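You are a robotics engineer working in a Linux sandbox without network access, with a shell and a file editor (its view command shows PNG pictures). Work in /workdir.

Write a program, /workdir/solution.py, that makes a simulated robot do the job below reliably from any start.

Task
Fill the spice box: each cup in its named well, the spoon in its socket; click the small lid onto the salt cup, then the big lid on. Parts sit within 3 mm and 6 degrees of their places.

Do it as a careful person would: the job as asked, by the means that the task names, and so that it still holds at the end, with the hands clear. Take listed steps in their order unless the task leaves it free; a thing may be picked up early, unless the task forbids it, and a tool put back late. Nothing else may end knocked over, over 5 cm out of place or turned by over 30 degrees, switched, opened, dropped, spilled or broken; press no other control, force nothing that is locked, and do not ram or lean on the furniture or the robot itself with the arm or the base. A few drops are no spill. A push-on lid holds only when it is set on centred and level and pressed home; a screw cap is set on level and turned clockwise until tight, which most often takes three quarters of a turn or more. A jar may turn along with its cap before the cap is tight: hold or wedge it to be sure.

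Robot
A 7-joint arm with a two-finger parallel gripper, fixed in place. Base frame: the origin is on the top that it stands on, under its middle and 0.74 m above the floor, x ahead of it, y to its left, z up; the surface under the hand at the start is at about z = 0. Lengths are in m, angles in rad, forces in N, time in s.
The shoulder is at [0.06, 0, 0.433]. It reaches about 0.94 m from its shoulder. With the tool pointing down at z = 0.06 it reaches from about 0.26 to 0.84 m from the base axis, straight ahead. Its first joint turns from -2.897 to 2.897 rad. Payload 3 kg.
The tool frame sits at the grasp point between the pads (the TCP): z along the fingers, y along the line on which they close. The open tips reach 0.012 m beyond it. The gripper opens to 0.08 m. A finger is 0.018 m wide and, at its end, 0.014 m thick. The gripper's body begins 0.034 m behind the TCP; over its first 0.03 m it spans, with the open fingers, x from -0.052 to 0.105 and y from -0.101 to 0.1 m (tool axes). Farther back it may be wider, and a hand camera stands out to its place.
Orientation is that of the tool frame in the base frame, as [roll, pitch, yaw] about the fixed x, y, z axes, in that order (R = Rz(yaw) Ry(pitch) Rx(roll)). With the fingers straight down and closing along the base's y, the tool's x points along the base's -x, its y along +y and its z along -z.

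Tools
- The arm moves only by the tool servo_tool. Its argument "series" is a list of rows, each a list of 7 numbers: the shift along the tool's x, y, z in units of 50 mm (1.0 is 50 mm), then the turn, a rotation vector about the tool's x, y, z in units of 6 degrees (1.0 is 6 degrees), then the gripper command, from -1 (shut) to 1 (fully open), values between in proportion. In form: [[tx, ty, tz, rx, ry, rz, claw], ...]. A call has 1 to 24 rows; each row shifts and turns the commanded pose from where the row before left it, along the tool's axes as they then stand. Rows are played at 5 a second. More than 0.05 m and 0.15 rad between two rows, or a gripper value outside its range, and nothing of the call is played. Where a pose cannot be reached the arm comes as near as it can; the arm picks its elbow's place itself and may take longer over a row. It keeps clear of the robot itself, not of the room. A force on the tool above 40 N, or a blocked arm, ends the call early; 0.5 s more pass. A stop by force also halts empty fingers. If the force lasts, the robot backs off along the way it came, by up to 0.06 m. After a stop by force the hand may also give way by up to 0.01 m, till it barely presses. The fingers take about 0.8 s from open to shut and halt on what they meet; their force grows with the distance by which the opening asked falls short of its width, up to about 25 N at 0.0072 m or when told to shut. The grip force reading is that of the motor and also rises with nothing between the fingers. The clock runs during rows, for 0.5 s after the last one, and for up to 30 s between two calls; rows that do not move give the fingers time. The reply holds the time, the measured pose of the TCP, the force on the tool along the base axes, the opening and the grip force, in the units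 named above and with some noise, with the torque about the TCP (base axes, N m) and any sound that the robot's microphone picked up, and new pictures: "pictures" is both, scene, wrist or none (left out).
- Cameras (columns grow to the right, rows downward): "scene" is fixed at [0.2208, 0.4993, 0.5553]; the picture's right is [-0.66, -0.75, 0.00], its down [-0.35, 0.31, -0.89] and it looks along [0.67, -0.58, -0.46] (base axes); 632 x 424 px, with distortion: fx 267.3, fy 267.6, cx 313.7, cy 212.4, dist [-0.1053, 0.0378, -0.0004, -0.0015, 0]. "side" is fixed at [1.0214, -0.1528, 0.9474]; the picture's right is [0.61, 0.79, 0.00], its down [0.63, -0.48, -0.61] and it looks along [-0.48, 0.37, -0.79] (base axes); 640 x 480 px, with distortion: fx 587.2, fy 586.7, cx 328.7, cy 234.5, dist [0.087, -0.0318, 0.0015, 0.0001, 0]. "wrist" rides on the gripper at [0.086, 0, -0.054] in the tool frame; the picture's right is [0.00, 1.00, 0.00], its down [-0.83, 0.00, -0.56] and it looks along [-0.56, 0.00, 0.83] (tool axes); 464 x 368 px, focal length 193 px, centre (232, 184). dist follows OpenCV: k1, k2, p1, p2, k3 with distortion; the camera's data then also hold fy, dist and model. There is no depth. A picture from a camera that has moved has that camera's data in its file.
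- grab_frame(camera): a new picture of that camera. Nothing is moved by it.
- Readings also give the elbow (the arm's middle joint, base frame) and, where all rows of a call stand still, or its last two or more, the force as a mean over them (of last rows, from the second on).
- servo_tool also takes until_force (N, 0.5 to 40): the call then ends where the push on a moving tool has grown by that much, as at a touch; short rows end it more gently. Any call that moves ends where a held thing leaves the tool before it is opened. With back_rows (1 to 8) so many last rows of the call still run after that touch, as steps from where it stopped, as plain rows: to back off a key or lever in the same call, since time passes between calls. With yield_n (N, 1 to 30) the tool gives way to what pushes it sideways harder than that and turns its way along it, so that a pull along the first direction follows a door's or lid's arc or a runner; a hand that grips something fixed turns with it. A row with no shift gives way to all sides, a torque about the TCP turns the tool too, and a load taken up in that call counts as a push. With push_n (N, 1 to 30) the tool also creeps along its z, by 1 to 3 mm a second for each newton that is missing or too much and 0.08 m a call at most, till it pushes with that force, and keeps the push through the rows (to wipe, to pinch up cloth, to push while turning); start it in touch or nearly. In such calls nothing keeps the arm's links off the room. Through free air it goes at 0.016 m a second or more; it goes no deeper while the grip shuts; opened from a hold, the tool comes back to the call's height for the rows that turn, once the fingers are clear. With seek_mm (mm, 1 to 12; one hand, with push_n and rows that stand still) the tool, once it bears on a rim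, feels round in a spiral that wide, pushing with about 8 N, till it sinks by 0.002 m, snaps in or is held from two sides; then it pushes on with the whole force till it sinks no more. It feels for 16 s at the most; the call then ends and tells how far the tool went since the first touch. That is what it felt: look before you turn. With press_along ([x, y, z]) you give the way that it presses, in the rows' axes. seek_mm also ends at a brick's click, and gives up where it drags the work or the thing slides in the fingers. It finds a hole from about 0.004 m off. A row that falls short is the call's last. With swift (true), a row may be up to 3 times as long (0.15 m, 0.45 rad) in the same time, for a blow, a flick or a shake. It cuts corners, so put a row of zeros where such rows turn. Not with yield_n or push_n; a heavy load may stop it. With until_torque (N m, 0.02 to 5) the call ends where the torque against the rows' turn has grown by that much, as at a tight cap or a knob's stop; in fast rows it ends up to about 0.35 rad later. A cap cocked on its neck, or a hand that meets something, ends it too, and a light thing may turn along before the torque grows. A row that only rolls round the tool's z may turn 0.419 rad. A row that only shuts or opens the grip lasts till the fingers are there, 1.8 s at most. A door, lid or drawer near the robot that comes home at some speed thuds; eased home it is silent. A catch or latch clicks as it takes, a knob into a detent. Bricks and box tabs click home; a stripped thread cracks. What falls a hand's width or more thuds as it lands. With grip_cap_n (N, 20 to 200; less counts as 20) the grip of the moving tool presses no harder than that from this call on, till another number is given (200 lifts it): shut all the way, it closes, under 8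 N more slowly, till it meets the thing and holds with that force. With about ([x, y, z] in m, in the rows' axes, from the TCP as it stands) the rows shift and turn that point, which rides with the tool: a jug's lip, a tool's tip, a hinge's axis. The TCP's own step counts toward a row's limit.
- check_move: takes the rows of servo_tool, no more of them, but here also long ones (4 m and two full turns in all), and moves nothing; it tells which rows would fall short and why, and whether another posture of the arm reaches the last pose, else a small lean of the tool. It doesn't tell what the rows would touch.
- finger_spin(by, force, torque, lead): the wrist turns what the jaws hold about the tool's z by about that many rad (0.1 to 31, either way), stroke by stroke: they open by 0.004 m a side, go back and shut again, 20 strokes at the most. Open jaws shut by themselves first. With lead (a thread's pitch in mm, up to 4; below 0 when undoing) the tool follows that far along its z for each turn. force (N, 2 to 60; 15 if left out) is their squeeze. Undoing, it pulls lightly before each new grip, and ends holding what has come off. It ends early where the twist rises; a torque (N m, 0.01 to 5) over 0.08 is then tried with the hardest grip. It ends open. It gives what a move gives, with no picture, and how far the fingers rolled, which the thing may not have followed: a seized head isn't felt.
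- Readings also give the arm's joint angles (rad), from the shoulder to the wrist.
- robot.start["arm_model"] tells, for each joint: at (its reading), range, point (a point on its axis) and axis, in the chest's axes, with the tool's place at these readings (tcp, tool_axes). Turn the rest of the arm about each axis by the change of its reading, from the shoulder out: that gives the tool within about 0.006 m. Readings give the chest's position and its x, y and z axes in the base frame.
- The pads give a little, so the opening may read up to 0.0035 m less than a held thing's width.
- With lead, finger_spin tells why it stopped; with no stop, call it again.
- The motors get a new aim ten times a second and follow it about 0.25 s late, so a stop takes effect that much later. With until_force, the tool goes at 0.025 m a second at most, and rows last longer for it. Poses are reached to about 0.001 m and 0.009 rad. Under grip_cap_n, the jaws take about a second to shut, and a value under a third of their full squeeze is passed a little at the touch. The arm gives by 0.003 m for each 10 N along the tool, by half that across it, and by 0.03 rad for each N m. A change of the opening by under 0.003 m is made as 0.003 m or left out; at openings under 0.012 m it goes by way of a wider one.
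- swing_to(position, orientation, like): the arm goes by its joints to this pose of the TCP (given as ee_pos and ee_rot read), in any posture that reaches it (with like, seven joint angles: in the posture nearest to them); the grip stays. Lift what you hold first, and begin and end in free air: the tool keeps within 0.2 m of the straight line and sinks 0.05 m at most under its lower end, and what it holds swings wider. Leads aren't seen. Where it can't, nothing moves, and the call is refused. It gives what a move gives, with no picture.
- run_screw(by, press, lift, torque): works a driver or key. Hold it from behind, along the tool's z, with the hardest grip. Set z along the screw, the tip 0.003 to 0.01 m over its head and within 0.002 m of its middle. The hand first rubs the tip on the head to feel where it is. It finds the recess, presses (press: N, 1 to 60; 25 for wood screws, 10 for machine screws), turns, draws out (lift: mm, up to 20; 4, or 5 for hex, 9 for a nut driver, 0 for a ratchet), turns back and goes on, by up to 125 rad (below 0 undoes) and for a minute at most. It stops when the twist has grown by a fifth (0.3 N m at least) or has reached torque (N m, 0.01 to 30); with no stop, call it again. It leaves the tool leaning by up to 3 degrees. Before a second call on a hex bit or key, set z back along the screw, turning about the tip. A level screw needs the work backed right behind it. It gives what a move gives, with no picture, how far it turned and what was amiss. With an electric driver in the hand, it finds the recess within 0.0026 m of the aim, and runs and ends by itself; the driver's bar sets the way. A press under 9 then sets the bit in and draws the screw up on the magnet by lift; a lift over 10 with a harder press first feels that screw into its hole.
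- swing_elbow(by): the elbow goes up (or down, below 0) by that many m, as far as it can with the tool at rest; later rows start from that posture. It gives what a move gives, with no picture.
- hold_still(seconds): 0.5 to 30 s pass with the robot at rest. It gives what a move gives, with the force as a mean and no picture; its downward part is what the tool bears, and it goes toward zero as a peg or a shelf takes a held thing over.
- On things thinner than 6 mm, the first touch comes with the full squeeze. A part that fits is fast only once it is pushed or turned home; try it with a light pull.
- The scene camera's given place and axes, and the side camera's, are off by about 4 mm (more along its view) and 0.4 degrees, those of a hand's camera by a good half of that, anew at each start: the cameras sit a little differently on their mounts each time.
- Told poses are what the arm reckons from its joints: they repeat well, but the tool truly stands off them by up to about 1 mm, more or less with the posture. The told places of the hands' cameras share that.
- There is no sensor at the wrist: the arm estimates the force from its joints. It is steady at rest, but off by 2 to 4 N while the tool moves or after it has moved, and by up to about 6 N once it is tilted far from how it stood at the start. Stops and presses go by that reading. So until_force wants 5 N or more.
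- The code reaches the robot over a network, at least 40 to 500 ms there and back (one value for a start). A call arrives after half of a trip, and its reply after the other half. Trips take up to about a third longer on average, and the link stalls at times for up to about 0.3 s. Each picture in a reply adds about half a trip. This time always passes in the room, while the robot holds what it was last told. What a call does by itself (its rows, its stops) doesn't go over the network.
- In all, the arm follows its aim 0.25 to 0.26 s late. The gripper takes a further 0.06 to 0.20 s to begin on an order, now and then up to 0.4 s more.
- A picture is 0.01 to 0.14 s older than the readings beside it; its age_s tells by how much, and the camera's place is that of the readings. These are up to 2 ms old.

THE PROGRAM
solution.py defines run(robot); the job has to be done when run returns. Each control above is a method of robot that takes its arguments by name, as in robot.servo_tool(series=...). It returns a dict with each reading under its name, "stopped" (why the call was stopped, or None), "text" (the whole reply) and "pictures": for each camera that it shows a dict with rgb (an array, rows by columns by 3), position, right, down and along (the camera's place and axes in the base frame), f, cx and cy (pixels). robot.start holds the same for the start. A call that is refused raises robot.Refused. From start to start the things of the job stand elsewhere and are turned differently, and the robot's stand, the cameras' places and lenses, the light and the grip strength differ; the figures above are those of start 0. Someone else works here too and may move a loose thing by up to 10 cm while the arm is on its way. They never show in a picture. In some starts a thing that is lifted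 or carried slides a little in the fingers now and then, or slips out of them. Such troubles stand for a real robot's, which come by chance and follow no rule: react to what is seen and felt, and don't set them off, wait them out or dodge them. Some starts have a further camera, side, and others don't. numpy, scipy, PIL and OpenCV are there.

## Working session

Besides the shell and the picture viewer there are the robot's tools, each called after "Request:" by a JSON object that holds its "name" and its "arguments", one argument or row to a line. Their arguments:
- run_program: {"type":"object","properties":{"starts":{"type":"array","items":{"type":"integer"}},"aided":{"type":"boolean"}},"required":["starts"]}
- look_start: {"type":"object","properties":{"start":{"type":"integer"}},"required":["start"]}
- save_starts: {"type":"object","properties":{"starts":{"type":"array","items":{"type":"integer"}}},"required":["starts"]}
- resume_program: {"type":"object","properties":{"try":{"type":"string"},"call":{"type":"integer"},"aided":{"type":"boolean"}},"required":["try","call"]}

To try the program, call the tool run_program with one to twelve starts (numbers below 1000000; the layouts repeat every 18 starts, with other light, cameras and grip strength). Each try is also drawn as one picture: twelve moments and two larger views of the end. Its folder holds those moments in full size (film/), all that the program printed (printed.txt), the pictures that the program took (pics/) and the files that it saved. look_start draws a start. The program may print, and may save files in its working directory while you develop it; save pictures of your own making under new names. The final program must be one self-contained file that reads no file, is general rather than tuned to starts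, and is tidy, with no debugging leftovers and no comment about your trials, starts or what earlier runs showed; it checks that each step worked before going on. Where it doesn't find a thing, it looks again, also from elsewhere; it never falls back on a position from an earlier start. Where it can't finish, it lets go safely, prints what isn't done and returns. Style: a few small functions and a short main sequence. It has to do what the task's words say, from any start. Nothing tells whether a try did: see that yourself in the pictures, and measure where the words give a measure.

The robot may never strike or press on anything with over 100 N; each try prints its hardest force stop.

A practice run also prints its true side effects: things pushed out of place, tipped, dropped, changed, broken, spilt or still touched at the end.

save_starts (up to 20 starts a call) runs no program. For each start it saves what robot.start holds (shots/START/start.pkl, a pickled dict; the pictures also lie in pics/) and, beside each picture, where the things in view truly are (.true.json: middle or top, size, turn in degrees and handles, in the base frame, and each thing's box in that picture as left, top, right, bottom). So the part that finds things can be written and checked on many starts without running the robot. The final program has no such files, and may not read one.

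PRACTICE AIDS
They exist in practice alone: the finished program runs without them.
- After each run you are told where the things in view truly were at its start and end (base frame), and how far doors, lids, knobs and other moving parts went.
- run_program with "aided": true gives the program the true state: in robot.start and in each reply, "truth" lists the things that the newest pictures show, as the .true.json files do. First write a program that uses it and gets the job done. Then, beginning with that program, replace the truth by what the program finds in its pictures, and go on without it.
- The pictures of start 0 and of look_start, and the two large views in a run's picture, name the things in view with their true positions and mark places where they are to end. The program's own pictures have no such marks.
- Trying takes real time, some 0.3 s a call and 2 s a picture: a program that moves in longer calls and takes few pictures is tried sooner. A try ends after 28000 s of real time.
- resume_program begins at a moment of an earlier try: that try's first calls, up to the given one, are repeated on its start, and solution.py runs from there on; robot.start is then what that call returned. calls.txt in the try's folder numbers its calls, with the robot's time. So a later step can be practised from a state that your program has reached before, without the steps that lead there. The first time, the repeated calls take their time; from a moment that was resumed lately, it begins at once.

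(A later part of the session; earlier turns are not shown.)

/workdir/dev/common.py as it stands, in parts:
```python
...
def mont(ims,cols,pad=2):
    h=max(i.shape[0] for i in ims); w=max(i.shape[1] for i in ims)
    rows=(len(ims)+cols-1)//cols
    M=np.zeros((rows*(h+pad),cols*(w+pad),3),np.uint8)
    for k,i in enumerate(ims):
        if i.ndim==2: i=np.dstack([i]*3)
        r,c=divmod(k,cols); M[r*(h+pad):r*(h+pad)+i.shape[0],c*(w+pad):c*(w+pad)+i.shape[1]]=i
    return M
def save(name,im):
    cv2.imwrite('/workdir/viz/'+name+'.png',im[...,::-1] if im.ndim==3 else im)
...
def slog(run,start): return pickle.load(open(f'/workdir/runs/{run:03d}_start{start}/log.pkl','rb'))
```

```bash
cd /workdir; cat runs/011_start0/dbg.txt | cut -c1-220
```

```text
  26.0 mount [-0.48 -0.22 -1.62] [-0.39  0.45 -0.08] err [-0.3  0.4]
  39.4   SEARCH fennel [ 0.2389 -0.0518  0.0475]
  39.4 SURVEY {'box': '[-0.3  0.4]', 'big lid': '[-0.3  1.1]', 'salt': '[1.1 2.1]', 'turmeric': '[1.  2.3]', 'mustard': '[-0.2  2.1]', 'lentils': '[1.  2.3]', 'fennel': '[-3.1 13.2]', 'chilli': '[1.  0.9]', 'cumin': '[-3
  44.2 PART salt [ 0.3704 -0.0731  0.0474] err [ 0.4 -0.1] 
  53.7   pick ok [ 0.3704 -0.0731  0.0449] h+45 t+0 r0.319 -> [0.5527 0.2804 0.047 ] h+47 t+0 r0.567 off [-0.1  0.   4.2] q [-0.4  0.5 -0.1  2.7 -1.4 -0.1  0.3]
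  59.3   box [0.5525 0.2805] 46.27 err [-0.5  0.5]
  59.3   held [-0.1  0.2  3.7]
  63.7     probe 7 free [ 0.2 -0.2 -1.8] F [2.0, -1.7, 1.1]
  65.8     probe 7 touch [0.6 0.2 5.7] F [0.6, 0.7, 1.1]
  65.8   seat ok
  71.8   box [0.5526 0.2806] 46.29 err [-0.4  0.6]
  71.8   in_place FAILED [0.553, 0.28, 0.028] 0
  74.8 PART salt [0.5532 0.2811 0.0475] err [0.2 1.1] 
  83.9   pick ok [0.5532 0.2811 0.045 ] h+47 t+0 r0.568 -> [0.5526 0.2806 0.047 ] h+47 t+0 r0.567 off [0.1 0.  3.2] q [-0.1  0.8  0.6  2.  -0.9  0.5 -0.2]
  86.8   box [0.5528 0.2801] 46.33 err [-0.2  0.1]
  86.8   held [-0.4 -0.4  4.7]
  91.5     probe 7 free [ 0.2 -0.3 -0.5] F [-0.9, -0.1, 0.7]
  93.6     probe 7 touch [ 0.7 -0.3  5.5] F [-1.1, -0.6, 1.7]
  93.6   seat ok
  99.4   box [0.5528 0.2801] 46.31 err [-0.2  0.1]
  99.4   in_place ok [0.552, 0.279, 0.028] 0
 106.7 PART mustard [ 0.3103 -0.1327  0.0474] err [0.3 0.3] 
 116.4   pick ok [ 0.3103 -0.1327  0.0449] h+44 t+0 r0.283 -> [0.5341 0.3441 0.047 ] h+60 t+0 r0.586 off [-0.3  0.   2.4] q [-0.1  0.5 -0.6  2.8 -1.1 -0.3  0.2]
 123.0   box [0.5525 0.2803] 46.24 err [-0.5  0.3]
 123.0   held [-0.  -0.2  1.9]
 127.6     probe 7 free [-0.3 -0.2 -1.1] F [-0.7, -1.7, 0.1]
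 129.7     probe 7 touch [-0.2 -0.1  6.1] F [-0.3, -0.4, 1.3]
 129.7   seat ok
 135.6   box [0.5522 0.2799] 46.42 err [ 0.2 -0.1]
 135.6   in_place ok [0.534, 0.343, 0.028] 0
 140.4 PART turmeric [0.4225 0.1154 0.0474] err [0.5 0.4] 
 152.7   pick FAILED [0.4225 0.1154 0.0449] h+29 t+0 r0.380 -> [0.5982 0.3282 0.047 ] h+5 t+0 r0.630 off [0.5 0.  2.3] q [-0.3  0.4  0.4  2.7 -0.9  0.2  0.2]
 155.4 PART turmeric [0.4275 0.1126 0.0474] err [0.5 0.6] 
 164.8   pick ok [0.4275 0.1126 0.0449] h+29 t+0 r0.384 -> [0.5982 0.3282 0.047 ] h+5 t+0 r0.630 off [0.3 0.  2.5] q [-0.2  0.5  0.3  2.6 -1.1  0.1  0.3]
 168.8   box [0.5524 0.2798] 46.51 err [ 0.4 -0.2]
 168.8   held [ 0.2 -0.1  2.4]
 173.4     probe 7 free [ 0.1 -0.5  0.3] F [-0.2, 0.1, -0.2]
 175.5     probe 7 touch [ 0.6 -0.3  5.7] F [0.7, 0.1, 1.0]
 175.5   seat ok
 181.2   box [0.5522 0.2799] 46.51 err [ 0.2 -0.1]
 181.2   in_place ok [0.598, 0.328, 0.028] 0
 186.4 PART lentils [0.3624 0.0554 0.0474] err [0.4 0.4] 
 196.2   pick ok [0.3624 0.0554 0.0449] h+46 t+0 r0.307 -> [0.4874 0.2955 0.047 ] h-38 t+0 r0.520 off [0.2 0.  2.6] q [-0.2  0.5  0.1  2.7 -1.6  0.   0.5]
 200.8   box [0.5526 0.2801] 46.53 err [0.6 0.1]
 200.8   held [0.6 0.5 2.4]
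 205.5     probe 7 free [ 0.1 -0.1  1.1] F [-1.1, 1.0, 1.7]
 207.7     probe 7 touch [ 0.3 -0.1  5.7] F [0.3, 0.5, 1.1]
 207.7   seat ok
 213.8   box [0.5524 0.28  ] 46.70 err [ 0.4 -0. ]
 213.8   in_place ok [0.487, 0.295, 0.028] 0
 218.8 PART cumin [ 0.4304 -0.0126  0.0474] err [0.4 0.4] 
 228.3   pick ok [ 0.4304 -0.0126  0.0449] h+44 t+0 r0.371 -> [0.6173 0.2646 0.047 ] h+131 t+0 r0.617 off [0.5 0.  2.6] q [-0.3  0.5  0.1  2.6 -0.9  0.1 -0. ]
 234.1   box [0.5524 0.2797] 46.64 err [ 0.4 -0.3]
 234.1   held [ 0.6 -0.4  2.4]
 238.7     probe 7 free [ 0.1 -0.2 -0.7] F [1.0, -0.6, 0.2]
 240.8     probe 7 touch [ 0.8 -0.1  6. ] F [-1.1, 1.1, 2.0]
 240.8   seat ok
 246.7   box [0.5522 0.2795] 46.55 err [ 0.2 -0.5]
 246.7   in_place ok [0.617, 0.264, 0.028] 0
 253.4 PART chilli [ 0.3025 -0.0046  0.0474] err [0.5 0.4] 
 262.7   pick ok [ 0.3025 -0.0046  0.0454] h+33 t-5 r0.243 -> [0.5712 0.2155 0.0475] h+74 t-5 r0.555 off [0.2 0.  3. ] q [-0.3  0.4  0.   2.8 -1.7  0.1  0.9]
 267.8   box [0.5522 0.2799] 46.65 err [ 0.2 -0.1]
 267.8   held [ 0.6 -0.5  2.1]
 272.7     probe 7 free [-0.1 -0.5 -0.8] F [-0.9, -1.2, -0.2]
 274.8     probe 7 touch [-0.4 -0.4  5.3] F [0.0, -0.2, 1.3]
 274.8   seat ok
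 281.0   box [0.5521 0.28  ] 46.55 err [0.1 0. ]
 281.0   in_place ok [0.57, 0.215, 0.028] 0
 289.0 PART fennel [ 0.2422 -0.0653  0.0474] err [ 0.2 -0.3] 
 299.2   pick ok [ 0.2422 -0.0653  0.047 ] h+1 t-20 r0.193 -> [0.5062 0.2316 0.0491] h+19 t-20 r0.503 off [-0.5  0.   0.9] q [-0.6  0.3  0.1  3.  -0.5  0.2  0.3]
 306.8   box [0.5522 0.28  ] 46.51 err [ 0.2 -0. ]
 306.8   held [-0.1  0.   0.3]
 311.6     probe 7 free [ 0.3 -1.2  0.1] F [-0.2, -0.1, 1.5]
 313.7     probe 7 touch [ 0.6 -0.7  5.6] F [-0.5, 0.0, 1.7]
 313.7   seat ok
 319.4   box [0.5523 0.2798] 46.75 err [ 0.3 -0.2]
 319.4   in_place ok [0.506, 0.23, 0.028] 0
 328.5 PART spoon [0.4928 0.1167 0.028 ] err [ 1.8 -0.3] yaw -138
 337.4   pick ok [0.4928 0.1167 0.05  ] h+27 t+0 r0.448 -> [0.4899 0.3385 0.067 ] h+9 t+0 r0.547 off [  0.8   0.  -21.5] q [-0.3  0.6  0.4  2.4 -0.9  0.3  0.2]
 341.1   box [0.5525 0.28  ] 46.80 err [0.5 0. ]
 344.9     probe 7 free [ 0.1 -1.3 -0.8] F [-0.3, -0.1, 1.1]
 346.7     probe 7 free [ 0.3 -0.  -0.1] F [1.4, 1.5, 1.5]
 346.7   seat ok
 352.1   box [0.5522 0.2792] 47.10 err [0.2 0.2]
 352.1   in_place ok [0.49, 0.338, 0.034] 0
 356.1 PART small lid [0.4927 0.0463 0.014 ] err [0.7 1.3] 
 362.5     probe 6 touch [ 0.1 -0.8 -0.8] F [-1.1, 0.6, 0.6]
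 366.6   pick ok [0.4927 0.0463 0.028 ] h+46 t+0 r0.435 -> [0.5522 0.2792 0.066 ] h+43 t+0 r0.566 off [  0.7   0.  -13.4] q [-0.5  0.6  0.4  2.5 -1.   0.3 -0.1]
 370.8   box [0.5522 0.2791] 47.16 err [0.2 0.1]
 370.8   held [  0.8  -0.1 -15.2]
 374.4     probe 7 free [-0.5 -1.1 -0.2] F [-0.5, -0.5, 0.8]
 376.6   heard snap
 376.6     probe 7 touch [-0.2 -0.1  4.2] F [-1.4, 1.9, 0.1]
 378.2     probe 24 touch [ 0.2  0.1 15.6] F [0.6, 1.4, 2.1]
 378.2   seat ok
 383.4   box [0.5522 0.2791] 47.09 err [0.2 0.1]
 383.4   in_place FAILED [0.552, 0.278, 0.053] 0
 390.1   SEARCH small lid [0.574  0.2655 0.014 ]
 398.6   SEARCH small lid [0.574  0.2655 0.014 ]
 407.0   SEARCH small lid [0.574  0.2655 0.014 ]
 415.5   SEARCH small lid [0.574  0.2655 0.014 ]
 424.0   SEARCH small lid [0.574  0.2655 0.014 ]
```

```bash
cd /workdir; for s in 2 10; do echo "== $s"; grep -v "probe 7 free\|  box \|seat ok" runs/011_start$s/dbg.txt | cut -c1-200 | tail -52; done
```

```text
== 2
  28.7 mount [-1.85  2.06 -0.68] [-0.29  0.09 -0.07] err [-1.3  2.1]
  42.4   SEARCH fennel [ 0.2095 -0.0245  0.0475]
  42.4 SURVEY {'box': '[-1.3  2.1]', 'big lid': '[3.3 3.5]', 'salt': '[2.4 2.9]', 'turmeric': '[1.2 0.4]', 'mustard': '[2.4 5.3]', 'lentils': '[1.2 0.4]', 'fennel': '[3.5 5.5]', 'chilli': '[1.2 4.1]',
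  48.1 PART salt [ 0.3346 -0.0365  0.0474] err [0.6 0.5] 
  58.0   pick ok [ 0.3346 -0.0365  0.0449] h+43 t+0 r0.277 -> [0.5297 0.3041 0.047 ] h+43 t+0 r0.560 off [-0.1  0.   3.4] q [-0.7  0.5  0.2  2.7 -1.8  0.1  0.7]
  63.5   held [-0.4  0.1  4. ]
  65.8   STOP stopped in row 5: the held thing left the tool; the commanded pose is now the measured one [0.5296, 0.3045, 0.1045]
  65.8   resync [0.5296 0.3045 0.1045] h+43 t+0 r0.560
  68.2   seat FAILED
  74.0   in_place FAILED [0.53, 0.302, 0.028] 0
  80.9   SEARCH salt [0.4968 0.1214 0.0475]
 117.4   SEARCH salt [ 0.2327 -0.0142  0.0475]
== 10
 418.6     probe 7 touch [-1.1  1.4 25. ] F [0.9, 1.0, -0.5]
 421.4     probe 7 touch [-1.2  1.4 25. ] F [0.0, 1.7, 0.4]
 424.3     probe 7 touch [-0.1  1.3 21.9] F [0.6, 0.4, 0.6]
 425.5   seat FAILED
 428.8   held [ -2.    0.3 -11.5]
 434.5     probe 7 touch [-0.6  0.9 25.7] F [0.5, -0.3, 0.7]
 437.3     probe 7 touch [-0.2  1.7 25.6] F [0.6, -0.3, -0.3]
 440.1     probe 7 touch [-1.4  1.5 25.1] F [0.9, 0.9, -0.3]
 442.8     probe 7 touch [-0.8  1.7 25.4] F [0.1, 1.6, -0.9]
 445.7     probe 7 touch [-0.6  1.4 24.8] F [1.5, 1.5, -0.8]
 448.5     probe 7 touch [-1.8  1.2 25.4] F [0.1, 0.7, -0.9]
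 451.2     probe 7 touch [-0.5  2.1 25.5] F [0.5, 0.9, -1.5]
 454.0     probe 7 touch [-1.3  0.4 23.8] F [-0.1, 1.1, 0.0]
 456.8     probe 7 touch [-0.8  1.7 25.5] F [0.7, 1.0, 0.0]
 459.6     probe 7 touch [-0.2  1.2 25.4] F [1.8, 1.8, 0.0]
 462.3     probe 7 touch [-1.2  1.3 25.6] F [-0.4, 0.5, -0.4]
 465.1     probe 7 touch [-0.7  1.7 25.6] F [0.0, 0.5, -1.9]
 467.8     probe 7 touch [-1.1  1.3 24.4] F [0.4, 0.0, -0.2]
 468.9   seat FAILED
 472.3   resync [ 0.4583 -0.0555  0.0637] h+45 t+0 r0.402
 473.4   resync [ 0.4586 -0.0562  0.063 ] h+44 t+0 r0.403
 474.7   STOP stopped in row 1: the force on the tool passed its limit at 50 N (the readings are from af [0.4586, -0.0565, 0.0633]
 474.7   resync [ 0.4586 -0.0565  0.0633] h+44 t+0 r0.403
 474.7   resync [ 0.4586 -0.0565  0.0633] h+44 t+0 r0.403
 476.9   STOP stopped in row 5: the force on the tool passed its limit at 40 N (the readings are from af [0.4578, -0.0572, 0.0634]
 476.9   resync [ 0.4578 -0.0572  0.0634] h+44 t-0 r0.402
 476.9   resync [ 0.4578 -0.0572  0.0634] h+44 t-0 r0.402
 478.0   resync [ 0.4578 -0.0571  0.063 ] h+44 t+0 r0.402
 479.2   resync [ 0.4582 -0.0574  0.0629] h+44 t+0 r0.402
 479.2 Traceback (most recent call last):
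  File "solution.py", line 820, in run
    try: _run(_Proxy(robot))
         ~~~~^^^^^^^^^^^^^^^
  File "solution.py", line 755, in run
    job.stand_clear()
    ~~~~~~~~~~~~~~~^^
  File "solution.py", line 740, in stand_clear
    self.set_down(self.held[1])
    ~~~~~~~~~~~~~^^^^^^^^^^^^^^
  File "solution.py", line 799, in new
    try: out = old(self, *a, **k)
               ~~~^^^^^^^^^^^^^^^
  File "solution.py", line 646, in set_down
    self.arm.travel(pose + 0.03 * UP)
    ~~~~~~~~~~~~~~~^^^^^^^^^^^^^^^^^^
  File "solution.py", line 378, in travel
    self.arrive(*map(within_reach, arc), goal)
    ~~~~~~~~~~~^^^^^^^^^^^^^^^^^^^^^^^^^^^^^^^
  File "solution.py", line 370, in arrive
    raise Stuck("the arm does not get to its pose")
<run_path>.Stuck: the arm does not get to its pose
```

```bash
cd /workdir; for s in 3 12 4; do echo "== $s"; grep -n "FAILED\|MOVED\|STOP\|resync\|SEARCH\|SETDOWN" runs/011_start$s/dbg.txt | cut -c1-200 | head -20; tail -16 runs/011_start$s/dbg.txt | cut -c1-200; done
```

```text
== 3
7:  62.9   STOP stopped in row 5: the held thing left the tool; the commanded pose is now the measured one [0.3523, 0.0395, 0.1161]
8:  62.9   resync [0.3523 0.0395 0.1161] h+47 t-0 r0.295
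9:  62.9   resync [0.3523 0.0395 0.1161] h+47 t-0 r0.295
11:  66.6   seat FAILED
12:  68.1   MOVED spice box [0.35, 0.04, 0.027] [0.353, 0.036, 0.027]
16:  81.5   MOVED cumin cup [0.649, -0.125, 0.026] [0.66, -0.148, 0.026]
17:  84.2   MOVED cumin cup [0.66, -0.148, 0.026] [0.677, -0.181, 0.026]
19:  85.2   pick FAILED [ 0.6476 -0.124   0.0449] h+27 t+0 r0.601 -> [0.3645 0.1013 0.047 ] h+51 t+0 r0.321 off [0.8 0.5 3.4] q [-0.6  0.8  0.4  1.9 -0.6  0.5 -0.1]
43: 186.5   MOVED small lid [0.594, -0.059, 0.015] [0.599, -0.056, 0.015]
44: 186.5   STOP stopped in row 10: the held thing left the tool; the commanded pose is now the measured on [0.5149, -0.0561, 0.1701]
45: 186.5   resync [ 0.5149 -0.0561  0.1701] h+19 t+0 r0.458
46: 186.5   resync [ 0.5149 -0.0561  0.1701] h+19 t+0 r0.458
48: 199.1   SEARCH chilli [ 0.572  -0.0795  0.0475]
49: 207.7   SEARCH chilli [ 0.5597 -0.0795  0.0475]
50: 214.5   SEARCH chilli [ 0.5597 -0.0795  0.0475]
51: 221.3   SEARCH chilli [ 0.5597 -0.0809  0.0475]
 422.8     probe 7 free [-0.  -0.5  0. ] F [0.3, 0.0, -1.5]
 425.1   heard snap
 425.1     probe 7 touch [0.1 0.3 4.2] F [-1.0, 0.3, -1.0]
 426.8     probe 24 touch [ 0.4  0.5 13.8] F [1.2, 0.0, 2.9]
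 426.8   seat ok
 433.5   box [0.352  0.0353] 19.32 err [-1.   0.3]
 433.5   in_place ok [0.352, 0.035, 0.053] 0
 437.9   box [0.3519 0.0355] 19.46 err [-1.1  0.5]
 445.0 PART big lid [0.1642 0.271  0.02  ] err [-0.8 -0. ] 
 456.3   pick ok [0.1642 0.271  0.0445] h+175 t+15 r0.290 -> [0.3519 0.0355 0.0886] h+93 t+15 r0.294 off [ -0.    0.  -24.5] q [ 0.4  0.6  0.6  2.5 -0.8  0.5 -2.5]
 466.2     probe 7 free [-0.5  0.4 -0.2] F [0.5, -0.8, -0.2]
 468.2   heard snap
 468.2     probe 7 touch [-0.4 -0.1 10.6] F [-1.2, -0.1, -3.6]
 469.8     probe 24 touch [-0.8  0.2 15.1] F [-0.8, 0.5, -10.3]
 469.8   seat ok
 476.2   in_place ok [0.352, 0.036, 0.068] 0
== 12
31: 137.5   MOVED cumin cup [0.639, 0.364, 0.026] [0.641, 0.305, 0.026]
32: 144.6   pick FAILED [0.6388 0.3635 0.0449] h+24 t+0 r0.683 -> [0.2638 0.3192 0.047 ] h+94 t+0 r0.379 off [-0.5  0.1  1.6] q [ 0.3  1.   0.3  1.6 -0.4  0.7 -0.2]
 336.2     probe 7 free [ 0.3 -1.  -1.1] F [1.3, 0.9, 0.3]
 338.0     probe 7 touch [-0.  -0.1  9.5] F [0.2, 2.0, -0.4]
 339.8   heard snap
 339.8     probe 24 touch [0.2 0.7 9.6] F [0.1, 3.4, 2.6]
 339.8   seat ok
 344.6   box [0.3161 0.2776] 21.69 err [ 0.1 -0.4]
 344.6   in_place ok [0.316, 0.278, 0.053] 0
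 347.3   box [0.3161 0.2776] 21.70 err [ 0.1 -0.4]
 355.1 PART big lid [0.0231 0.3106 0.02  ] err [0.1 0.6] 
 365.4   pick ok [0.0231 0.3106 0.043 ] h+145 t+0 r0.313 -> [0.3161 0.2776 0.087 ] h+44 t+0 r0.378 off [ -1.2   0.  -22.8] q [ 1.2  0.5  0.2  2.6 -1.3  0.1 -1.5]
 374.4     probe 7 free [ 0.6 -0.8  0.2] F [0.7, 1.9, -0.6]
 376.4   heard snap
 376.4     probe 7 touch [ 0.1 -0.5  6. ] F [-1.1, 1.9, -3.3]
 377.8     probe 24 touch [ 0.2 -0.5 16. ] F [-0.4, -1.3, 3.1]
 377.8   seat ok
 383.1   in_place ok [0.316, 0.278, 0.068] 0
== 4
49: 180.4   seat FAILED
66: 221.4   seat FAILED
68: 231.3   MOVED chilli cup [0.263, -0.098, 0.03] [0.266, -0.1, 0.026]
69: 232.4   SETDOWN [ 0.2637 -0.0991  0.046 ] h-2 t-10 r0.227
70: 233.9   resync [ 0.3047 -0.1186  0.1472] h-1 t-10 r0.272
131: 417.6   in_place FAILED [0.244, 0.291, 0.053] 0
132: 423.0   SEARCH small lid [0.2572 0.2632 0.014 ]
133: 429.9   SEARCH small lid [0.2572 0.2632 0.014 ]
134: 437.0   SEARCH small lid [0.2572 0.2632 0.014 ]
135: 444.1   SEARCH small lid [0.2572 0.2632 0.014 ]
136: 451.4   SEARCH small lid [0.2572 0.2632 0.014 ]
 394.6 PART small lid [0.3718 0.0657 0.014 ] err [0.8 1.7] 
 403.1   pick ok [0.3718 0.0657 0.028 ] h+46 t+0 r0.319 -> [0.2433 0.2933 0.066 ] h+45 t+0 r0.346 off [  0.5   0.  -13.7] q [-1.9 -0.6  2.4  2.7  1.6  0.4 -2. ]
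 407.0   box [0.2435 0.2932] 27.68 err [-0.5  1.2]
 407.0   held [  0.3  -0.3 -16.2]
 410.1     probe 7 free [ 0.2 -0.2 -0.9] F [1.3, -0.1, 2.3]
 412.1   heard snap
 412.1     probe 7 touch [0.  0.1 3.7] F [0.7, 0.4, 0.4]
 413.4     probe 24 touch [ 0.   0.4 15.2] F [0.4, 0.9, 2.7]
 413.4   seat ok
 417.6   box [0.2436 0.293 ] 27.67 err [-0.4  1. ]
 417.6   in_place FAILED [0.244, 0.291, 0.053] 0
 423.0   SEARCH small lid [0.2572 0.2632 0.014 ]
 429.9   SEARCH small lid [0.2572 0.2632 0.014 ]
 437.0   SEARCH small lid [0.2572 0.2632 0.014 ]
 444.1   SEARCH small lid [0.2572 0.2632 0.014 ]
 451.4   SEARCH small lid [0.2572 0.2632 0.014 ]
```

```bash
cd /workdir; ls runs/011_start3 runs/011_start3/film; ls runs/011_start3/pics | wc -l; cat runs/011_start3/printed.txt | head; sed -n 1,70p runs/011_start3/dbg.txt | cut -c1-200
```

```text
runs/011_start3:
calls.txt
dbg.txt
film
film.png
log.pkl
pics
printed.txt
solution.py

runs/011_start3/film:
00_0s.png
01_20s.png
02_50s.png
03_78s.png
04_106s.png
05_134s.png
06_159s.png
07_200s.png
08_252s.png
09_315s.png
10_392s.png
11_478s.png
116
  29.7 mount [-0.92 -0.13 -2.04] [-0.09  0.29 -0.03] err [-1.2 -0.5]
  40.2 SURVEY {'box': '[-1.2 -0.5]', 'big lid': '[ 1.4 -1. ]', 'salt': '[-1.4  1.2]', 'turmeric': '[-0.1 -1.5]', 'mustard': '[-4.2  2.5]', 'lentils': '[-1.5 -1.5]', 'fennel': '[-3.1  3.7]', 'chilli': 
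  44.8 PART salt [ 0.7042 -0.1875  0.0474] err [-0.8  0.5] 
  54.7   pick ok [ 0.7042 -0.1875  0.0449] h+31 t+0 r0.671 -> [0.3488 0.0395 0.047 ] h+47 t+0 r0.291 off [0.3 0.  4.2] q [-0.6  1.   0.4  1.6 -0.5  0.7 -0.2]
  60.2   box [0.3489 0.0397] 19.86 err [-1.1 -0.3]
  60.2   held [0.8 0.5 3.4]
  62.9   STOP stopped in row 5: the held thing left the tool; the commanded pose is now the measured one [0.3523, 0.0395, 0.1161]
  62.9   resync [0.3523 0.0395 0.1161] h+47 t-0 r0.295
  62.9   resync [0.3523 0.0395 0.1161] h+47 t-0 r0.295
  66.6     probe 7 touch [0.1 0.6 4.3] F [-0.9, 1.3, 0.5]
  66.6   seat FAILED
  68.1   MOVED spice box [0.35, 0.04, 0.027] [0.353, 0.036, 0.027]
  73.0   box [0.3525 0.0356] 19.68 err [-0.5 -0.4]
  73.0   in_place ok [0.384, 0.03, 0.04] 0
  79.1 PART cumin [ 0.6476 -0.124   0.0474] err [-1.4  1. ] 
  81.5   MOVED cumin cup [0.649, -0.125, 0.026] [0.66, -0.148, 0.026]
  84.2   MOVED cumin cup [0.66, -0.148, 0.026] [0.677, -0.181, 0.026]
  84.2     probe 6 touch [ 0.5 -0.1 14.9] F [0.3, 0.0, -0.3]
  85.2   pick FAILED [ 0.6476 -0.124   0.0449] h+27 t+0 r0.601 -> [0.3645 0.1013 0.047 ] h+51 t+0 r0.321 off [0.8 0.5 3.4] q [-0.6  0.8  0.4  1.9 -0.6  0.5 -0.1]
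  91.5 PART cumin [ 0.6758 -0.1803  0.0474] err [-1.2  0.7] 
 101.7   pick ok [ 0.6758 -0.1803  0.0449] h+46 t+0 r0.642 -> [0.3645 0.1013 0.047 ] h+51 t+0 r0.321 off [-0.3  0.   3. ] q [-0.7  0.9  0.5  1.7 -0.7  0.6 -0.4]
 107.1   box [0.3524 0.0357] 19.68 err [-0.6 -0.3]
 107.1   held [0.6 0.8 2.1]
 112.8     probe 7 free [ 0.4 -0.6 -0.5] F [1.0, 0.9, 0.9]
 115.1     probe 7 touch [0.4 0.  5.3] F [0.5, 0.1, 1.3]
 115.1   seat ok
 121.2   box [0.3523 0.0358] 19.67 err [-0.7 -0.2]
 121.2   in_place ok [0.366, 0.101, 0.028] 0
 127.3 PART lentils [ 0.5755 -0.1876  0.0474] err [-1.5  0.4] 
 137.1   pick ok [ 0.5755 -0.1876  0.0449] h+40 t+0 r0.549 -> [ 0.3403 -0.0298  0.047 ] h+76 t+0 r0.282 off [-0.6  0.   1.8] q [-0.6  0.7  0.2  2.1 -0.4  0.4 -0.4]
 141.8   box [0.3525 0.0359] 19.63 err [-0.5 -0.1]
 141.8   held [0.7 0.6 1.1]
 147.1     probe 7 free [ 0.5 -0.8  0.8] F [0.0, 0.5, -1.1]
 148.8     probe 7 touch [ 0.1 -0.2 14.9] F [0.5, -1.0, -0.7]
 152.2     probe 7 touch [ 0.5  0.3 13.9] F [-1.3, 1.4, 1.0]
 155.4     probe 7 touch [-0.7  0.1 14.5] F [-1.4, 2.0, -0.6]
 159.2     probe 7 touch [ 0.3 -0.9  4.8] F [0.3, -0.4, 1.8]
 159.2   seat ok
 166.1   box [0.3523 0.035 ] 19.52 err [-0.7 -0. ]
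 166.1   in_place ok [0.341, -0.03, 0.028] 0
 172.3 PART chilli [ 0.632  -0.2513  0.0474] err [-1.   0.7] 
 183.6   pick ok [ 0.632  -0.2513  0.0449] h+38 t+0 r0.625 -> [0.4151 0.0573 0.047 ] h+0 t+0 r0.360 off [-1.3  0.   2.3] q [-0.7  0.8  0.3  1.8 -0.4  0.5 -0.4]
 186.5   MOVED small lid [0.594, -0.059, 0.015] [0.599, -0.056, 0.015]
 186.5   STOP stopped in row 10: the held thing left the tool; the commanded pose is now the measured on [0.5149, -0.0561, 0.1701]
 186.5   resync [ 0.5149 -0.0561  0.1701] h+19 t+0 r0.458
 186.5   resync [ 0.5149 -0.0561  0.1701] h+19 t+0 r0.458
 189.6   box [0.3521 0.0351] 19.40 err [-0.9  0.1]
 199.1   SEARCH chilli [ 0.572  -0.0795  0.0475]
 207.7   SEARCH chilli [ 0.5597 -0.0795  0.0475]
 214.5   SEARCH chilli [ 0.5597 -0.0795  0.0475]
 221.3   SEARCH chilli [ 0.5597 -0.0809  0.0475]
 224.8 PART chilli [ 0.5618 -0.0806  0.0475] err [3.8 0.4] 
 235.3   pick ok [ 0.5618 -0.0806  0.045 ] h+29 t+0 r0.508 -> [0.4151 0.0573 0.047 ] h+0 t+0 r0.360 off [-0.5  0.   1.8] q [-0.5  0.6  0.3  2.3 -0.6  0.3 -0.1]
 239.5   box [0.3521 0.0352] 19.46 err [-0.9  0.2]
 239.5   held [-1.5  0.4  0.4]
 244.5     probe 7 free [-0.  -0.3  1.2] F [0.7, 0.6, -0.8]
 246.7     probe 7 touch [-0.1 -0.3  4.7] F [1.2, 0.2, 0.9]
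 246.7   seat ok
 253.1   box [0.3523 0.0351] 19.44 err [-0.7  0.1]
 253.1   in_place ok [0.416, 0.057, 0.028] 0
 257.9 PART turmeric [ 0.5182 -0.1273  0.0474] err [-0.8  0.7] 
 267.9   pick ok [ 0.5182 -0.1273  0.046 ] h+45 t+10 r0.476 -> [0.3016 0.0785 0.048 ] h+131 t+10 r0.254 off [-0.3  0.   1.6] q [-0.8  0.6  0.3  2.4 -0.7  0.  -0.3]
 274.1   box [0.3516 0.0354] 19.46 err [-1.4  0.4]
 274.1   held [-0.   0.8  1.1]
 279.5     probe 7 free [ 0.  -0.4  0.1] F [0.7, 1.2, 1.7]
 281.7     probe 7 touch [ 0.7 -0.2  5.3] F [-1.1, 0.1, 0.3]
 281.7   seat ok
 288.0   box [0.3517 0.0352] 19.39 err [-1.3  0.2]
 288.0   in_place ok [0.303, 0.079, 0.028] 0
 294.9 PART fennel [ 0.6881 -0.3149  0.0474] err [-0.9  1.1] 
```

```bash
cd /workdir; sed -n 28,75p runs/011_start4/dbg.txt | cut -c1-200; echo ======; grep -v "probe 7 free\|  box \|seat ok" runs/011_start10/dbg.txt | cut -c1-200 | head -70
```

```text
 119.7   seat ok
 125.0   box [0.2435 0.2928] 27.37 err [-0.5  1.8]
 125.0   in_place ok [0.303, 0.322, 0.028] 0
 130.7 PART chilli [ 0.2637 -0.0991  0.0474] err [0.7 0.9] 
 138.4   pick ok [ 0.2637 -0.0991  0.046 ] h-2 t-10 r0.227 -> [0.2997 0.2569 0.048 ] h+90 t-10 r0.351 off [-0.5  0.   1.4] q [-2.3 -0.7  2.3  2.8  1.6  0.6 -1. ]
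 145.7   box [0.2432 0.293 ] 27.42 err [-0.8  2. ]
 145.7   held [-2.1 -0.5  1.7]
 149.9     probe 7 free [-0.4  0.1 -0.4] F [1.4, 0.5, -0.3]
 151.3     probe 7 touch [-0.5 -0.3 16.6] F [1.8, -1.7, -0.8]
 153.6     probe 7 touch [-0.6  0.3 16.7] F [1.2, 0.3, 1.0]
 155.9     probe 7 touch [-0.5  0.2 17. ] F [0.4, 1.0, 0.3]
 158.2     probe 7 touch [-0.5  0.4 17.3] F [0.4, 1.2, 1.0]
 160.7     probe 7 touch [-0.4  0.3 14.2] F [3.6, 0.0, 1.4]
 163.2     probe 7 touch [-1.2  0.  16.5] F [0.7, 1.4, 1.4]
 165.5     probe 7 touch [-1.4  1.4 16.9] F [1.7, 0.8, 2.5]
 167.8     probe 7 touch [-1.7  0.3 16.3] F [0.0, -1.3, 0.0]
 170.1     probe 7 touch [-1.   0.4 17. ] F [0.6, -0.7, 1.4]
 172.4     probe 7 touch [-0.9  1.1 15.4] F [0.7, -0.1, 0.5]
 174.9     probe 7 touch [-1.2  0.6 17. ] F [0.0, -0.2, 0.1]
 177.3     probe 7 touch [-1.1  1.7 16.8] F [1.9, 1.1, -0.6]
 179.7     probe 7 touch [-1.6  0.8 14.8] F [-0.4, 0.2, 0.2]
 180.4   seat FAILED
 183.3   box [0.2432 0.2936] 27.37 err [0.2 1.6]
 183.3   held [-3.4 -0.   0. ]
 187.6     probe 7 free [-1.1  1.1 -0.7] F [0.5, 0.3, 0.7]
 189.1     probe 7 touch [-1.2  1.  13.8] F [0.4, 0.9, 1.5]
 191.7     probe 7 touch [-1.4  1.5 13.6] F [0.8, 0.4, 1.9]
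 194.3     probe 7 touch [-1.4  1.3 14.5] F [-1.0, -1.3, 2.3]
 196.9     probe 7 touch [-2.   1.7 14.6] F [0.5, 1.1, 1.6]
 199.7     probe 7 touch [-2.1  0.9 13.5] F [1.5, 0.6, 0.4]
 202.2     probe 7 touch [-1.2  1.5 14.7] F [0.2, -0.2, 0.2]
 204.8     probe 7 touch [-1.4  1.4 14.1] F [0.6, 1.1, 1.3]
 207.4     probe 7 touch [-1.5  1.8 14.6] F [-0.5, -1.0, 1.3]
 210.0     probe 7 touch [-1.1  1.5 14.2] F [3.2, 0.5, 1.4]
 212.7     probe 7 touch [-1.9  2.2 13.2] F [0.4, -0.2, 1.5]
 215.2     probe 7 touch [-2.2  2.  15.2] F [-1.3, -0.8, 1.1]
 217.8     probe 7 touch [-1.9  2.1 14.4] F [0.5, 1.1, 0.4]
 220.6     probe 7 touch [-2.7  1.8 13.7] F [0.0, 0.7, 0.6]
 221.4   seat FAILED
 230.3     probe 6 touch [-1.4  2.1 13.1] F [0.7, -0.1, 0.4]
 231.3   MOVED chilli cup [0.263, -0.098, 0.03] [0.266, -0.1, 0.026]
 232.4   SETDOWN [ 0.2637 -0.0991  0.046 ] h-2 t-10 r0.227
 233.9   resync [ 0.3047 -0.1186  0.1472] h-1 t-10 r0.272
 235.4 PART chilli [ 0.2667 -0.099   0.0474] err [0.7 1. ] 
 243.1   pick ok [ 0.2667 -0.099   0.046 ] h-2 t-10 r0.229 -> [0.2993 0.2576 0.048 ] h+90 t-10 r0.352 off [-0.2  0.   1.4] q [-2.2 -0.7  2.3  2.8  1.6  0.6 -1. ]
 250.4   box [0.2429 0.2932] 27.37 err [-0.1  1.2]
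 250.4   held [-2.1 -0.2  1.8]
 254.7     probe 7 free [ 1.6 -0.6  0.4] F [0.0, 0.5, 2.5]
======
  33.0 mount [-3.52  1.9   2.51] [-0.35  0.2  -0.29] err [-0.8  0.2]
  50.1   SEARCH big lid [0.8212 0.3285 0.02  ]
  50.1 SURVEY {'box': '[-0.8  0.2]', 'salt': '[2.6 4.2]', 'turmeric': '[2.8 4.4]', 'mustard': '[2.6 4.2]', 'lentils': '[1.4 3. ]', 'fennel': '[4.1 3. ]', 'chilli': '[1.4 1.7]', 'cumin': '[-1.1  2.9]',
  56.9 PART salt [ 0.3369 -0.1773  0.0474] err [2.9 1.7] 
  59.6   MOVED salt cup [0.334, -0.179, 0.026] [0.312, -0.159, 0.026]
  62.2     probe 6 touch [ 1.  -1.4 15.5] F [-0.7, 2.3, 0.0]
  63.4   pick FAILED [ 0.3369 -0.1773  0.0449] h+44 t+0 r0.329 -> [0.5562 0.1412 0.047 ] h+45 t+0 r0.516 off [0. 0. 0.] q [-2.4 -0.8  2.2  2.7  1.7  0.6 -1.9]
  69.8 PART salt [ 0.3146 -0.1567  0.0474] err [2.6 2.3] 
  79.8   pick ok [ 0.3146 -0.1567  0.0449] h+33 t+0 r0.299 -> [0.5562 0.1412 0.047 ] h+45 t+0 r0.516 off [-0.8  0.   2.1] q [-2.3 -0.8  2.2  2.7  1.8  0.6 -1.8]
  85.5   held [-1.6 -0.1  2.8]
  92.6     probe 7 touch [-0.5 -0.5  7.8] F [-0.2, 0.7, 1.6]
  98.8   in_place ok [0.556, 0.142, 0.028] 0
 104.0 PART turmeric [0.3882 0.0123 0.0474] err [1.2 3.3] 
 114.5   pick ok [0.3882 0.0123 0.0449] h+44 t+0 r0.328 -> [0.603  0.1929 0.047 ] h+37 t+0 r0.576 off [0.8 0.  2.5] q [-2.  -0.7  2.4  2.7  1.6  0.4 -1.9]
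 118.9   held [ 0.3 -0.1  3.2]
 126.1     probe 7 touch [-0.5 -0.2  7.4] F [0.2, 0.9, 0.3]
 132.6   in_place ok [0.602, 0.19, 0.028] 0
 140.1 PART mustard [ 0.2776 -0.2378  0.0474] err [3.6 1.2] 
 150.5   pick ok [ 0.2776 -0.2378  0.0449] h+44 t+0 r0.322 -> [0.5382 0.2086 0.047 ] h+93 t+0 r0.522 off [-1.2  0.   2.5] q [-2.5 -1.   2.1  2.7  1.8  0.8 -1.9]
 156.8   held [-0.4 -0.2  2.2]
 164.1     probe 7 touch [-1.1 -0.1  6.5] F [-0.1, 1.9, 0.9]
 171.1   in_place ok [0.537, 0.205, 0.028] 0
 177.1 PART lentils [ 0.3289 -0.0479  0.0474] err [1.9 3.1] 
 187.5   pick ok [ 0.3289 -0.0479  0.0449] h+47 t+0 r0.273 -> [0.4922 0.1607 0.047 ] h-24 t+0 r0.461 off [0.3 0.  2.5] q [-1.8 -0.9  2.2  2.8  1.9  0.7 -2. ]
 192.5   held [-0.   0.1  2.1]
 199.8     probe 7 touch [-0.5  0.2  6.3] F [-0.8, 0.8, 1.2]
 206.4   in_place ok [0.491, 0.157, 0.028] 0
 211.9 PART cumin [ 0.3971 -0.1159  0.0474] err [2.1 3.1] 
 222.2   pick ok [ 0.3971 -0.1159  0.0449] h+46 t+0 r0.356 -> [0.6218 0.1298 0.047 ] h-36 t+0 r0.577 off [-0.9  0.   2.3] q [-2.1 -0.9  2.2  2.6  1.7  0.7 -1.9]
 227.3   held [-0.9  0.1  2.2]
 234.7     probe 7 touch [-0.4 -0.5  7. ] F [1.6, -0.1, 0.2]
 241.6   in_place ok [0.621, 0.126, 0.028] 0
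 247.2 PART chilli [ 0.2688 -0.1083  0.0474] err [1.8 2.7] 
 257.6   pick ok [ 0.2688 -0.1083  0.046 ] h+44 t-10 r0.235 -> [0.5759 0.0813 0.048 ] h+88 t-10 r0.522 off [0.  0.  1.8] q [-2.1 -0.8  2.2  2.8  1.7  0.6 -1.7]
 263.4   held [-0.5 -0.1  2. ]
 270.6     probe 7 touch [-0.2 -0.4 17.3] F [2.9, -0.7, 0.6]
 273.8     probe 7 touch [ 0.1  0.1 16.3] F [1.2, 0.7, -0.9]
 276.9     probe 7 touch [-0.5  0.1 17.5] F [0.5, -0.7, 0.7]
 279.9     probe 7 touch [-0.3  0.6 18.4] F [1.0, 0.6, 0.3]
 283.5     probe 7 touch [-0.2  1.1  7.3] F [0.6, 0.4, -0.1]
 290.4   in_place ok [0.575, 0.078, 0.028] 0
 297.3 PART fennel [ 0.2093 -0.1694  0.0474] err [3.3 1.6] 
 307.5   pick ok [ 0.2093 -0.1694  0.0465] h+45 t-15 r0.226 -> [0.5097 0.0975 0.0486] h+34 t-15 r0.460 off [-0.4  0.   1.1] q [-2.3 -0.9  2.2  2.8  1.6  0.7 -1.6]
 315.9   held [-0.5 -0.   0.5]
 323.3     probe 7 touch [-0.1  0.2  6.9] F [0.5, -0.7, -0.4]
 329.7   in_place ok [0.509, 0.094, 0.028] 0
 337.0 PART spoon [0.4583 0.0134 0.028 ] err [2.3 2.4] yaw 45
 346.7   pick ok [0.4583 0.0134 0.05  ] h+43 t+0 r0.399 -> [0.4938 0.2054 0.067 ] h+21 t+0 r0.480 off [ -0.6   0.  -21.9] q [-2.  -0.8  2.3  2.5  1.5  0.6 -1.8]
 363.1   in_place ok [0.494, 0.202, 0.034] 0
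 367.6 PART small lid [ 0.4579 -0.0572  0.014 ] err [1.9 2.8] 
 374.1     probe 6 touch [ 0.1  1.  -0.5] F [0.2, 0.8, 1.4]
 378.8   pick ok [ 0.4579 -0.0572  0.028 ] h+44 t+0 r0.402 -> [0.5555 0.1464 0.066 ] h+45 t+0 r0.517 off [ -0.8   0.  -13.8] q [-2.1 -0.8  2.3  2.5  1.5  0.6 -1.8]
 383.3   held [ -1.5   0.  -12.7]
 389.2     probe 7 touch [-1.4  2.  21.4] F [0.0, 0.7, -0.3]
 392.1     probe 7 touch [-0.5  1.8 20.7] F [0.5, 1.3, -1.3]
 395.4   heard snap
 395.4     probe 7 touch [-1.   0.9 15.5] F [0.6, 0.6, -0.7]
 398.4     probe 7 touch [-0.6  0.8 25.9] F [0.6, 1.6, -1.4]
 401.3     probe 7 touch [-0.2  1.  23.5] F [2.7, 0.7, -0.4]
 404.1     probe 7 touch [-1.4  1.3 24.6] F [0.4, 1.2, -1.8]
 406.9     probe 7 touch [-1.1  1.6 25.7] F [-0.3, 1.2, 0.7]
 410.1     probe 7 touch [-1.1  1.7 14. ] F [-0.1, 0.6, 1.2]
 413.1     probe 7 touch [-1.3  1.3 25.5] F [1.0, 0.6, 0.0]
 415.9     probe 7 touch [-0.2  1.7 24.8] F [0.3, 1.3, -0.1]
 418.6     probe 7 touch [-1.1  1.4 25. ] F [0.9, 1.0, -0.5]
 421.4     probe 7 touch [-1.2  1.4 25. ] F [0.0, 1.7, 0.4]
 424.3     probe 7 touch [-0.1  1.3 21.9] F [0.6, 0.4, 0.6]
 425.5   seat FAILED
 428.8   held [ -2.    0.3 -11.5]
 434.5     probe 7 touch [-0.6  0.9 25.7] F [0.5, -0.3, 0.7]
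```

```bash
cd /workdir/dev; cat > t7.py <<'E'
from common import *
import sys
def show(run,s,t0,t1):
    L=slog(run,s)
    print('== start',s)
    for e in L:
        if t0<=e.get('t',0)<=t1 and 'ee_pos' in e:
            print('%6.1f'%e['t'],e['n'],e['tag'][:22].ljust(22),np.array(e['ee_pos']),'gap',e['finger_gap'],'gf',e['grip_force'],'F',e['ft_force'],e['opts'],(e['stopped'] or '')[:50],e.get('heard'))
show(11,2,52,70); show(11,3,49,68); show(11,3,178,190); show(11,0,146,153)
E
python3 t7.py
```

```text
== start 2
  53.6 25 pick salt              [ 0.3346 -0.0365  0.0439] gap 0.068 gf 0.1 F [0.7, 0.9, 0.5] {'until_force': 6}  None
  55.3 26 pick salt              [ 0.3346 -0.0363  0.044 ] gap 0.0528 gf 19.7 F [0.8, 0.8, 0.6] {}  None
  56.6 27 pick salt              [ 0.3354 -0.036   0.0522] gap 0.0528 gf 20.1 F [1.7, 1.3, -2.2] {}  None
  58.0 28 pick salt              [ 0.3353 -0.0361  0.0889] gap 0.0528 gf 20.9 F [1.6, 1.0, 0.9] {}  None
  62.4 29 put salt/measure_box   [0.5332 0.3169 0.2062] gap 0.0528 gf 20.3 F [1.3, 0.9, -0.5] {}  None
  63.5 30 put salt/measure_box   [0.5332 0.3167 0.2063] gap 0.0528 gf 19.9 F [1.4, 0.8, -0.6] {'pictures': 'wrist'}  None
  65.8 31 put salt               [0.5296 0.3045 0.1045] gap 0.0306 gf 0.1 F [1.9, 0.6, 1.1] {} stopped in row 5: the held thing left the tool; th None
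  68.2 32 put salt               [0.5298 0.3038 0.0652] gap 0.0 gf 15.8 F [1.9, 1.7, 1.6] {'until_force': 7}  None
  69.8 33 put salt               [0.5297 0.3038 0.0654] gap 0.0593 gf 0.0 F [1.8, 1.7, 1.6] {}  None
== start 3
  50.2 21 pick salt              [ 0.7043 -0.1887  0.043 ] gap 0.0681 gf 0.1 F [0.2, 0.9, 0.4] {'until_force': 6}  None
  52.0 22 pick salt              [ 0.7042 -0.1885  0.0432] gap 0.0533 gf 29.7 F [0.2, 1.2, 0.1] {}  None
  53.2 23 pick salt              [ 0.7042 -0.1883  0.0509] gap 0.0533 gf 29.9 F [-0.2, 1.3, -1.3] {}  None
  54.7 24 pick salt              [ 0.7036 -0.1886  0.0884] gap 0.0533 gf 29.4 F [0.3, -0.2, 0.7] {}  None
  59.0 25 put salt/measure_box   [0.3759 0.053  0.2061] gap 0.0533 gf 29.6 F [1.1, 0.7, -0.7] {}  None
  60.2 26 put salt/measure_box   [0.3757 0.0539 0.2057] gap 0.0533 gf 29.6 F [1.7, -0.1, -1.0] {'pictures': 'wrist'}  None
  62.9 27 put salt               [0.3523 0.0395 0.1161] gap 0.0 gf 0.0 F [0.2, 0.4, 0.5] {} stopped in row 5: the held thing left the tool; th None
  64.0 28 put salt               [0.3489 0.0387 0.1055] gap 0.0 gf 23.2 F [0.8, -0.4, -0.2] {}  None
  66.6 29 put salt               [0.3489 0.0393 0.0704] gap 0.0 gf 23.2 F [-0.9, 1.3, 0.5] {'until_force': 7} stopped in row 8: the force on the tool changed by None
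== start 3
 179.0 82 pick chilli            [ 0.6331 -0.2514  0.0448] gap 0.0676 gf 0.1 F [1.2, -1.1, 0.8] {'until_force': 6}  None
 180.8 83 pick chilli            [ 0.6333 -0.2514  0.0451] gap 0.0533 gf 29.4 F [1.1, -0.8, 1.0] {}  None
 182.1 84 pick chilli            [ 0.6326 -0.2513  0.0529] gap 0.0533 gf 30.0 F [0.4, 0.9, 0.5] {}  None
 183.6 85 pick chilli            [ 0.6324 -0.2511  0.0896] gap 0.0533 gf 29.5 F [0.7, 1.9, 0.2] {}  None
 186.5 86 put chilli/measure_box [ 0.5149 -0.0561  0.1701] gap 0.0 gf 23.0 F [0.0, -0.5, 0.5] {} stopped in row 10: the held thing left the tool; t None
 188.5 87 put chilli/measure_box [0.3774 0.0387 0.2065] gap 0.0 gf 23.7 F [0.1, -0.5, 0.1] {}  None
 189.6 88 put chilli/measure_box [0.3777 0.0387 0.2065] gap 0.0 gf 22.9 F [0.2, -0.4, 0.0] {'pictures': 'wrist'}  None
== start 0
 147.4 74 pick turmeric          [0.4222 0.115  0.0451] gap 0.0535 gf 24.9 F [-0.8, -0.2, 0.6] {}  None
 148.6 75 pick turmeric          [0.4219 0.1149 0.0525] gap 0.0535 gf 24.5 F [-0.1, 0.6, -1.4] {}  None
 150.0 76 pick turmeric          [0.422  0.1149 0.0894] gap 0.049 gf 0.1 F [0.5, -0.3, -0.6] {}  None
 151.6 77 pick turmeric          [0.422  0.1148 0.0897] gap 0.0684 gf 0.0 F [-0.9, -0.9, 0.4] {}  None
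 152.7 78 pick turmeric          [0.422  0.1145 0.1194] gap 0.0684 gf 0.0 F [0.7, 0.2, -1.6] {}  None
```

```bash
cd /workdir/dev; cat > t8.py <<'E'
from common import *
import sys
def pics(run,s,t0,t1):
    L=slog(run,s); out=[]
    for e in L:
        if t0<=e.get('t',0)<=t1 and e.get('pictures') and 'wrist' in e['pictures']:
            im=e['pictures']['wrist']['rgb'].copy()
            cv2.putText(im,'%d %.0f %s'%(s,e['t'],e['tag'][:28]),(4,14),0,0.45,(255,255,0),1)
            out.append(im)
    return out
if __name__=='__main__':
    ims=pics(11,3,58,110)+pics(11,2,62,76)+pics(11,0,70,73)+pics(11,0,382,384)+pics(11,4,416,418)
    print(len(ims))
    save('a',mont(ims[:12],4))
    L=slog(11,3)
    for e in L:
        if e.get('truth') and 55<e['t']<125: print(e['t'],e['truth']['salt cup']['centre'],e['truth']['salt cup'].get('tilt'))
E
python3 t8.py
```

```text
11Traceback (most recent call last):
  File "/workdir/dev/t8.py", line 17, in <module>
    if e.get('truth') and 55<e['t']<125: print(e['t'],e['truth']['salt cup']['centre'],e['truth']['salt cup'].get('tilt'))
                             ~^^^^^
KeyError: 't'
```

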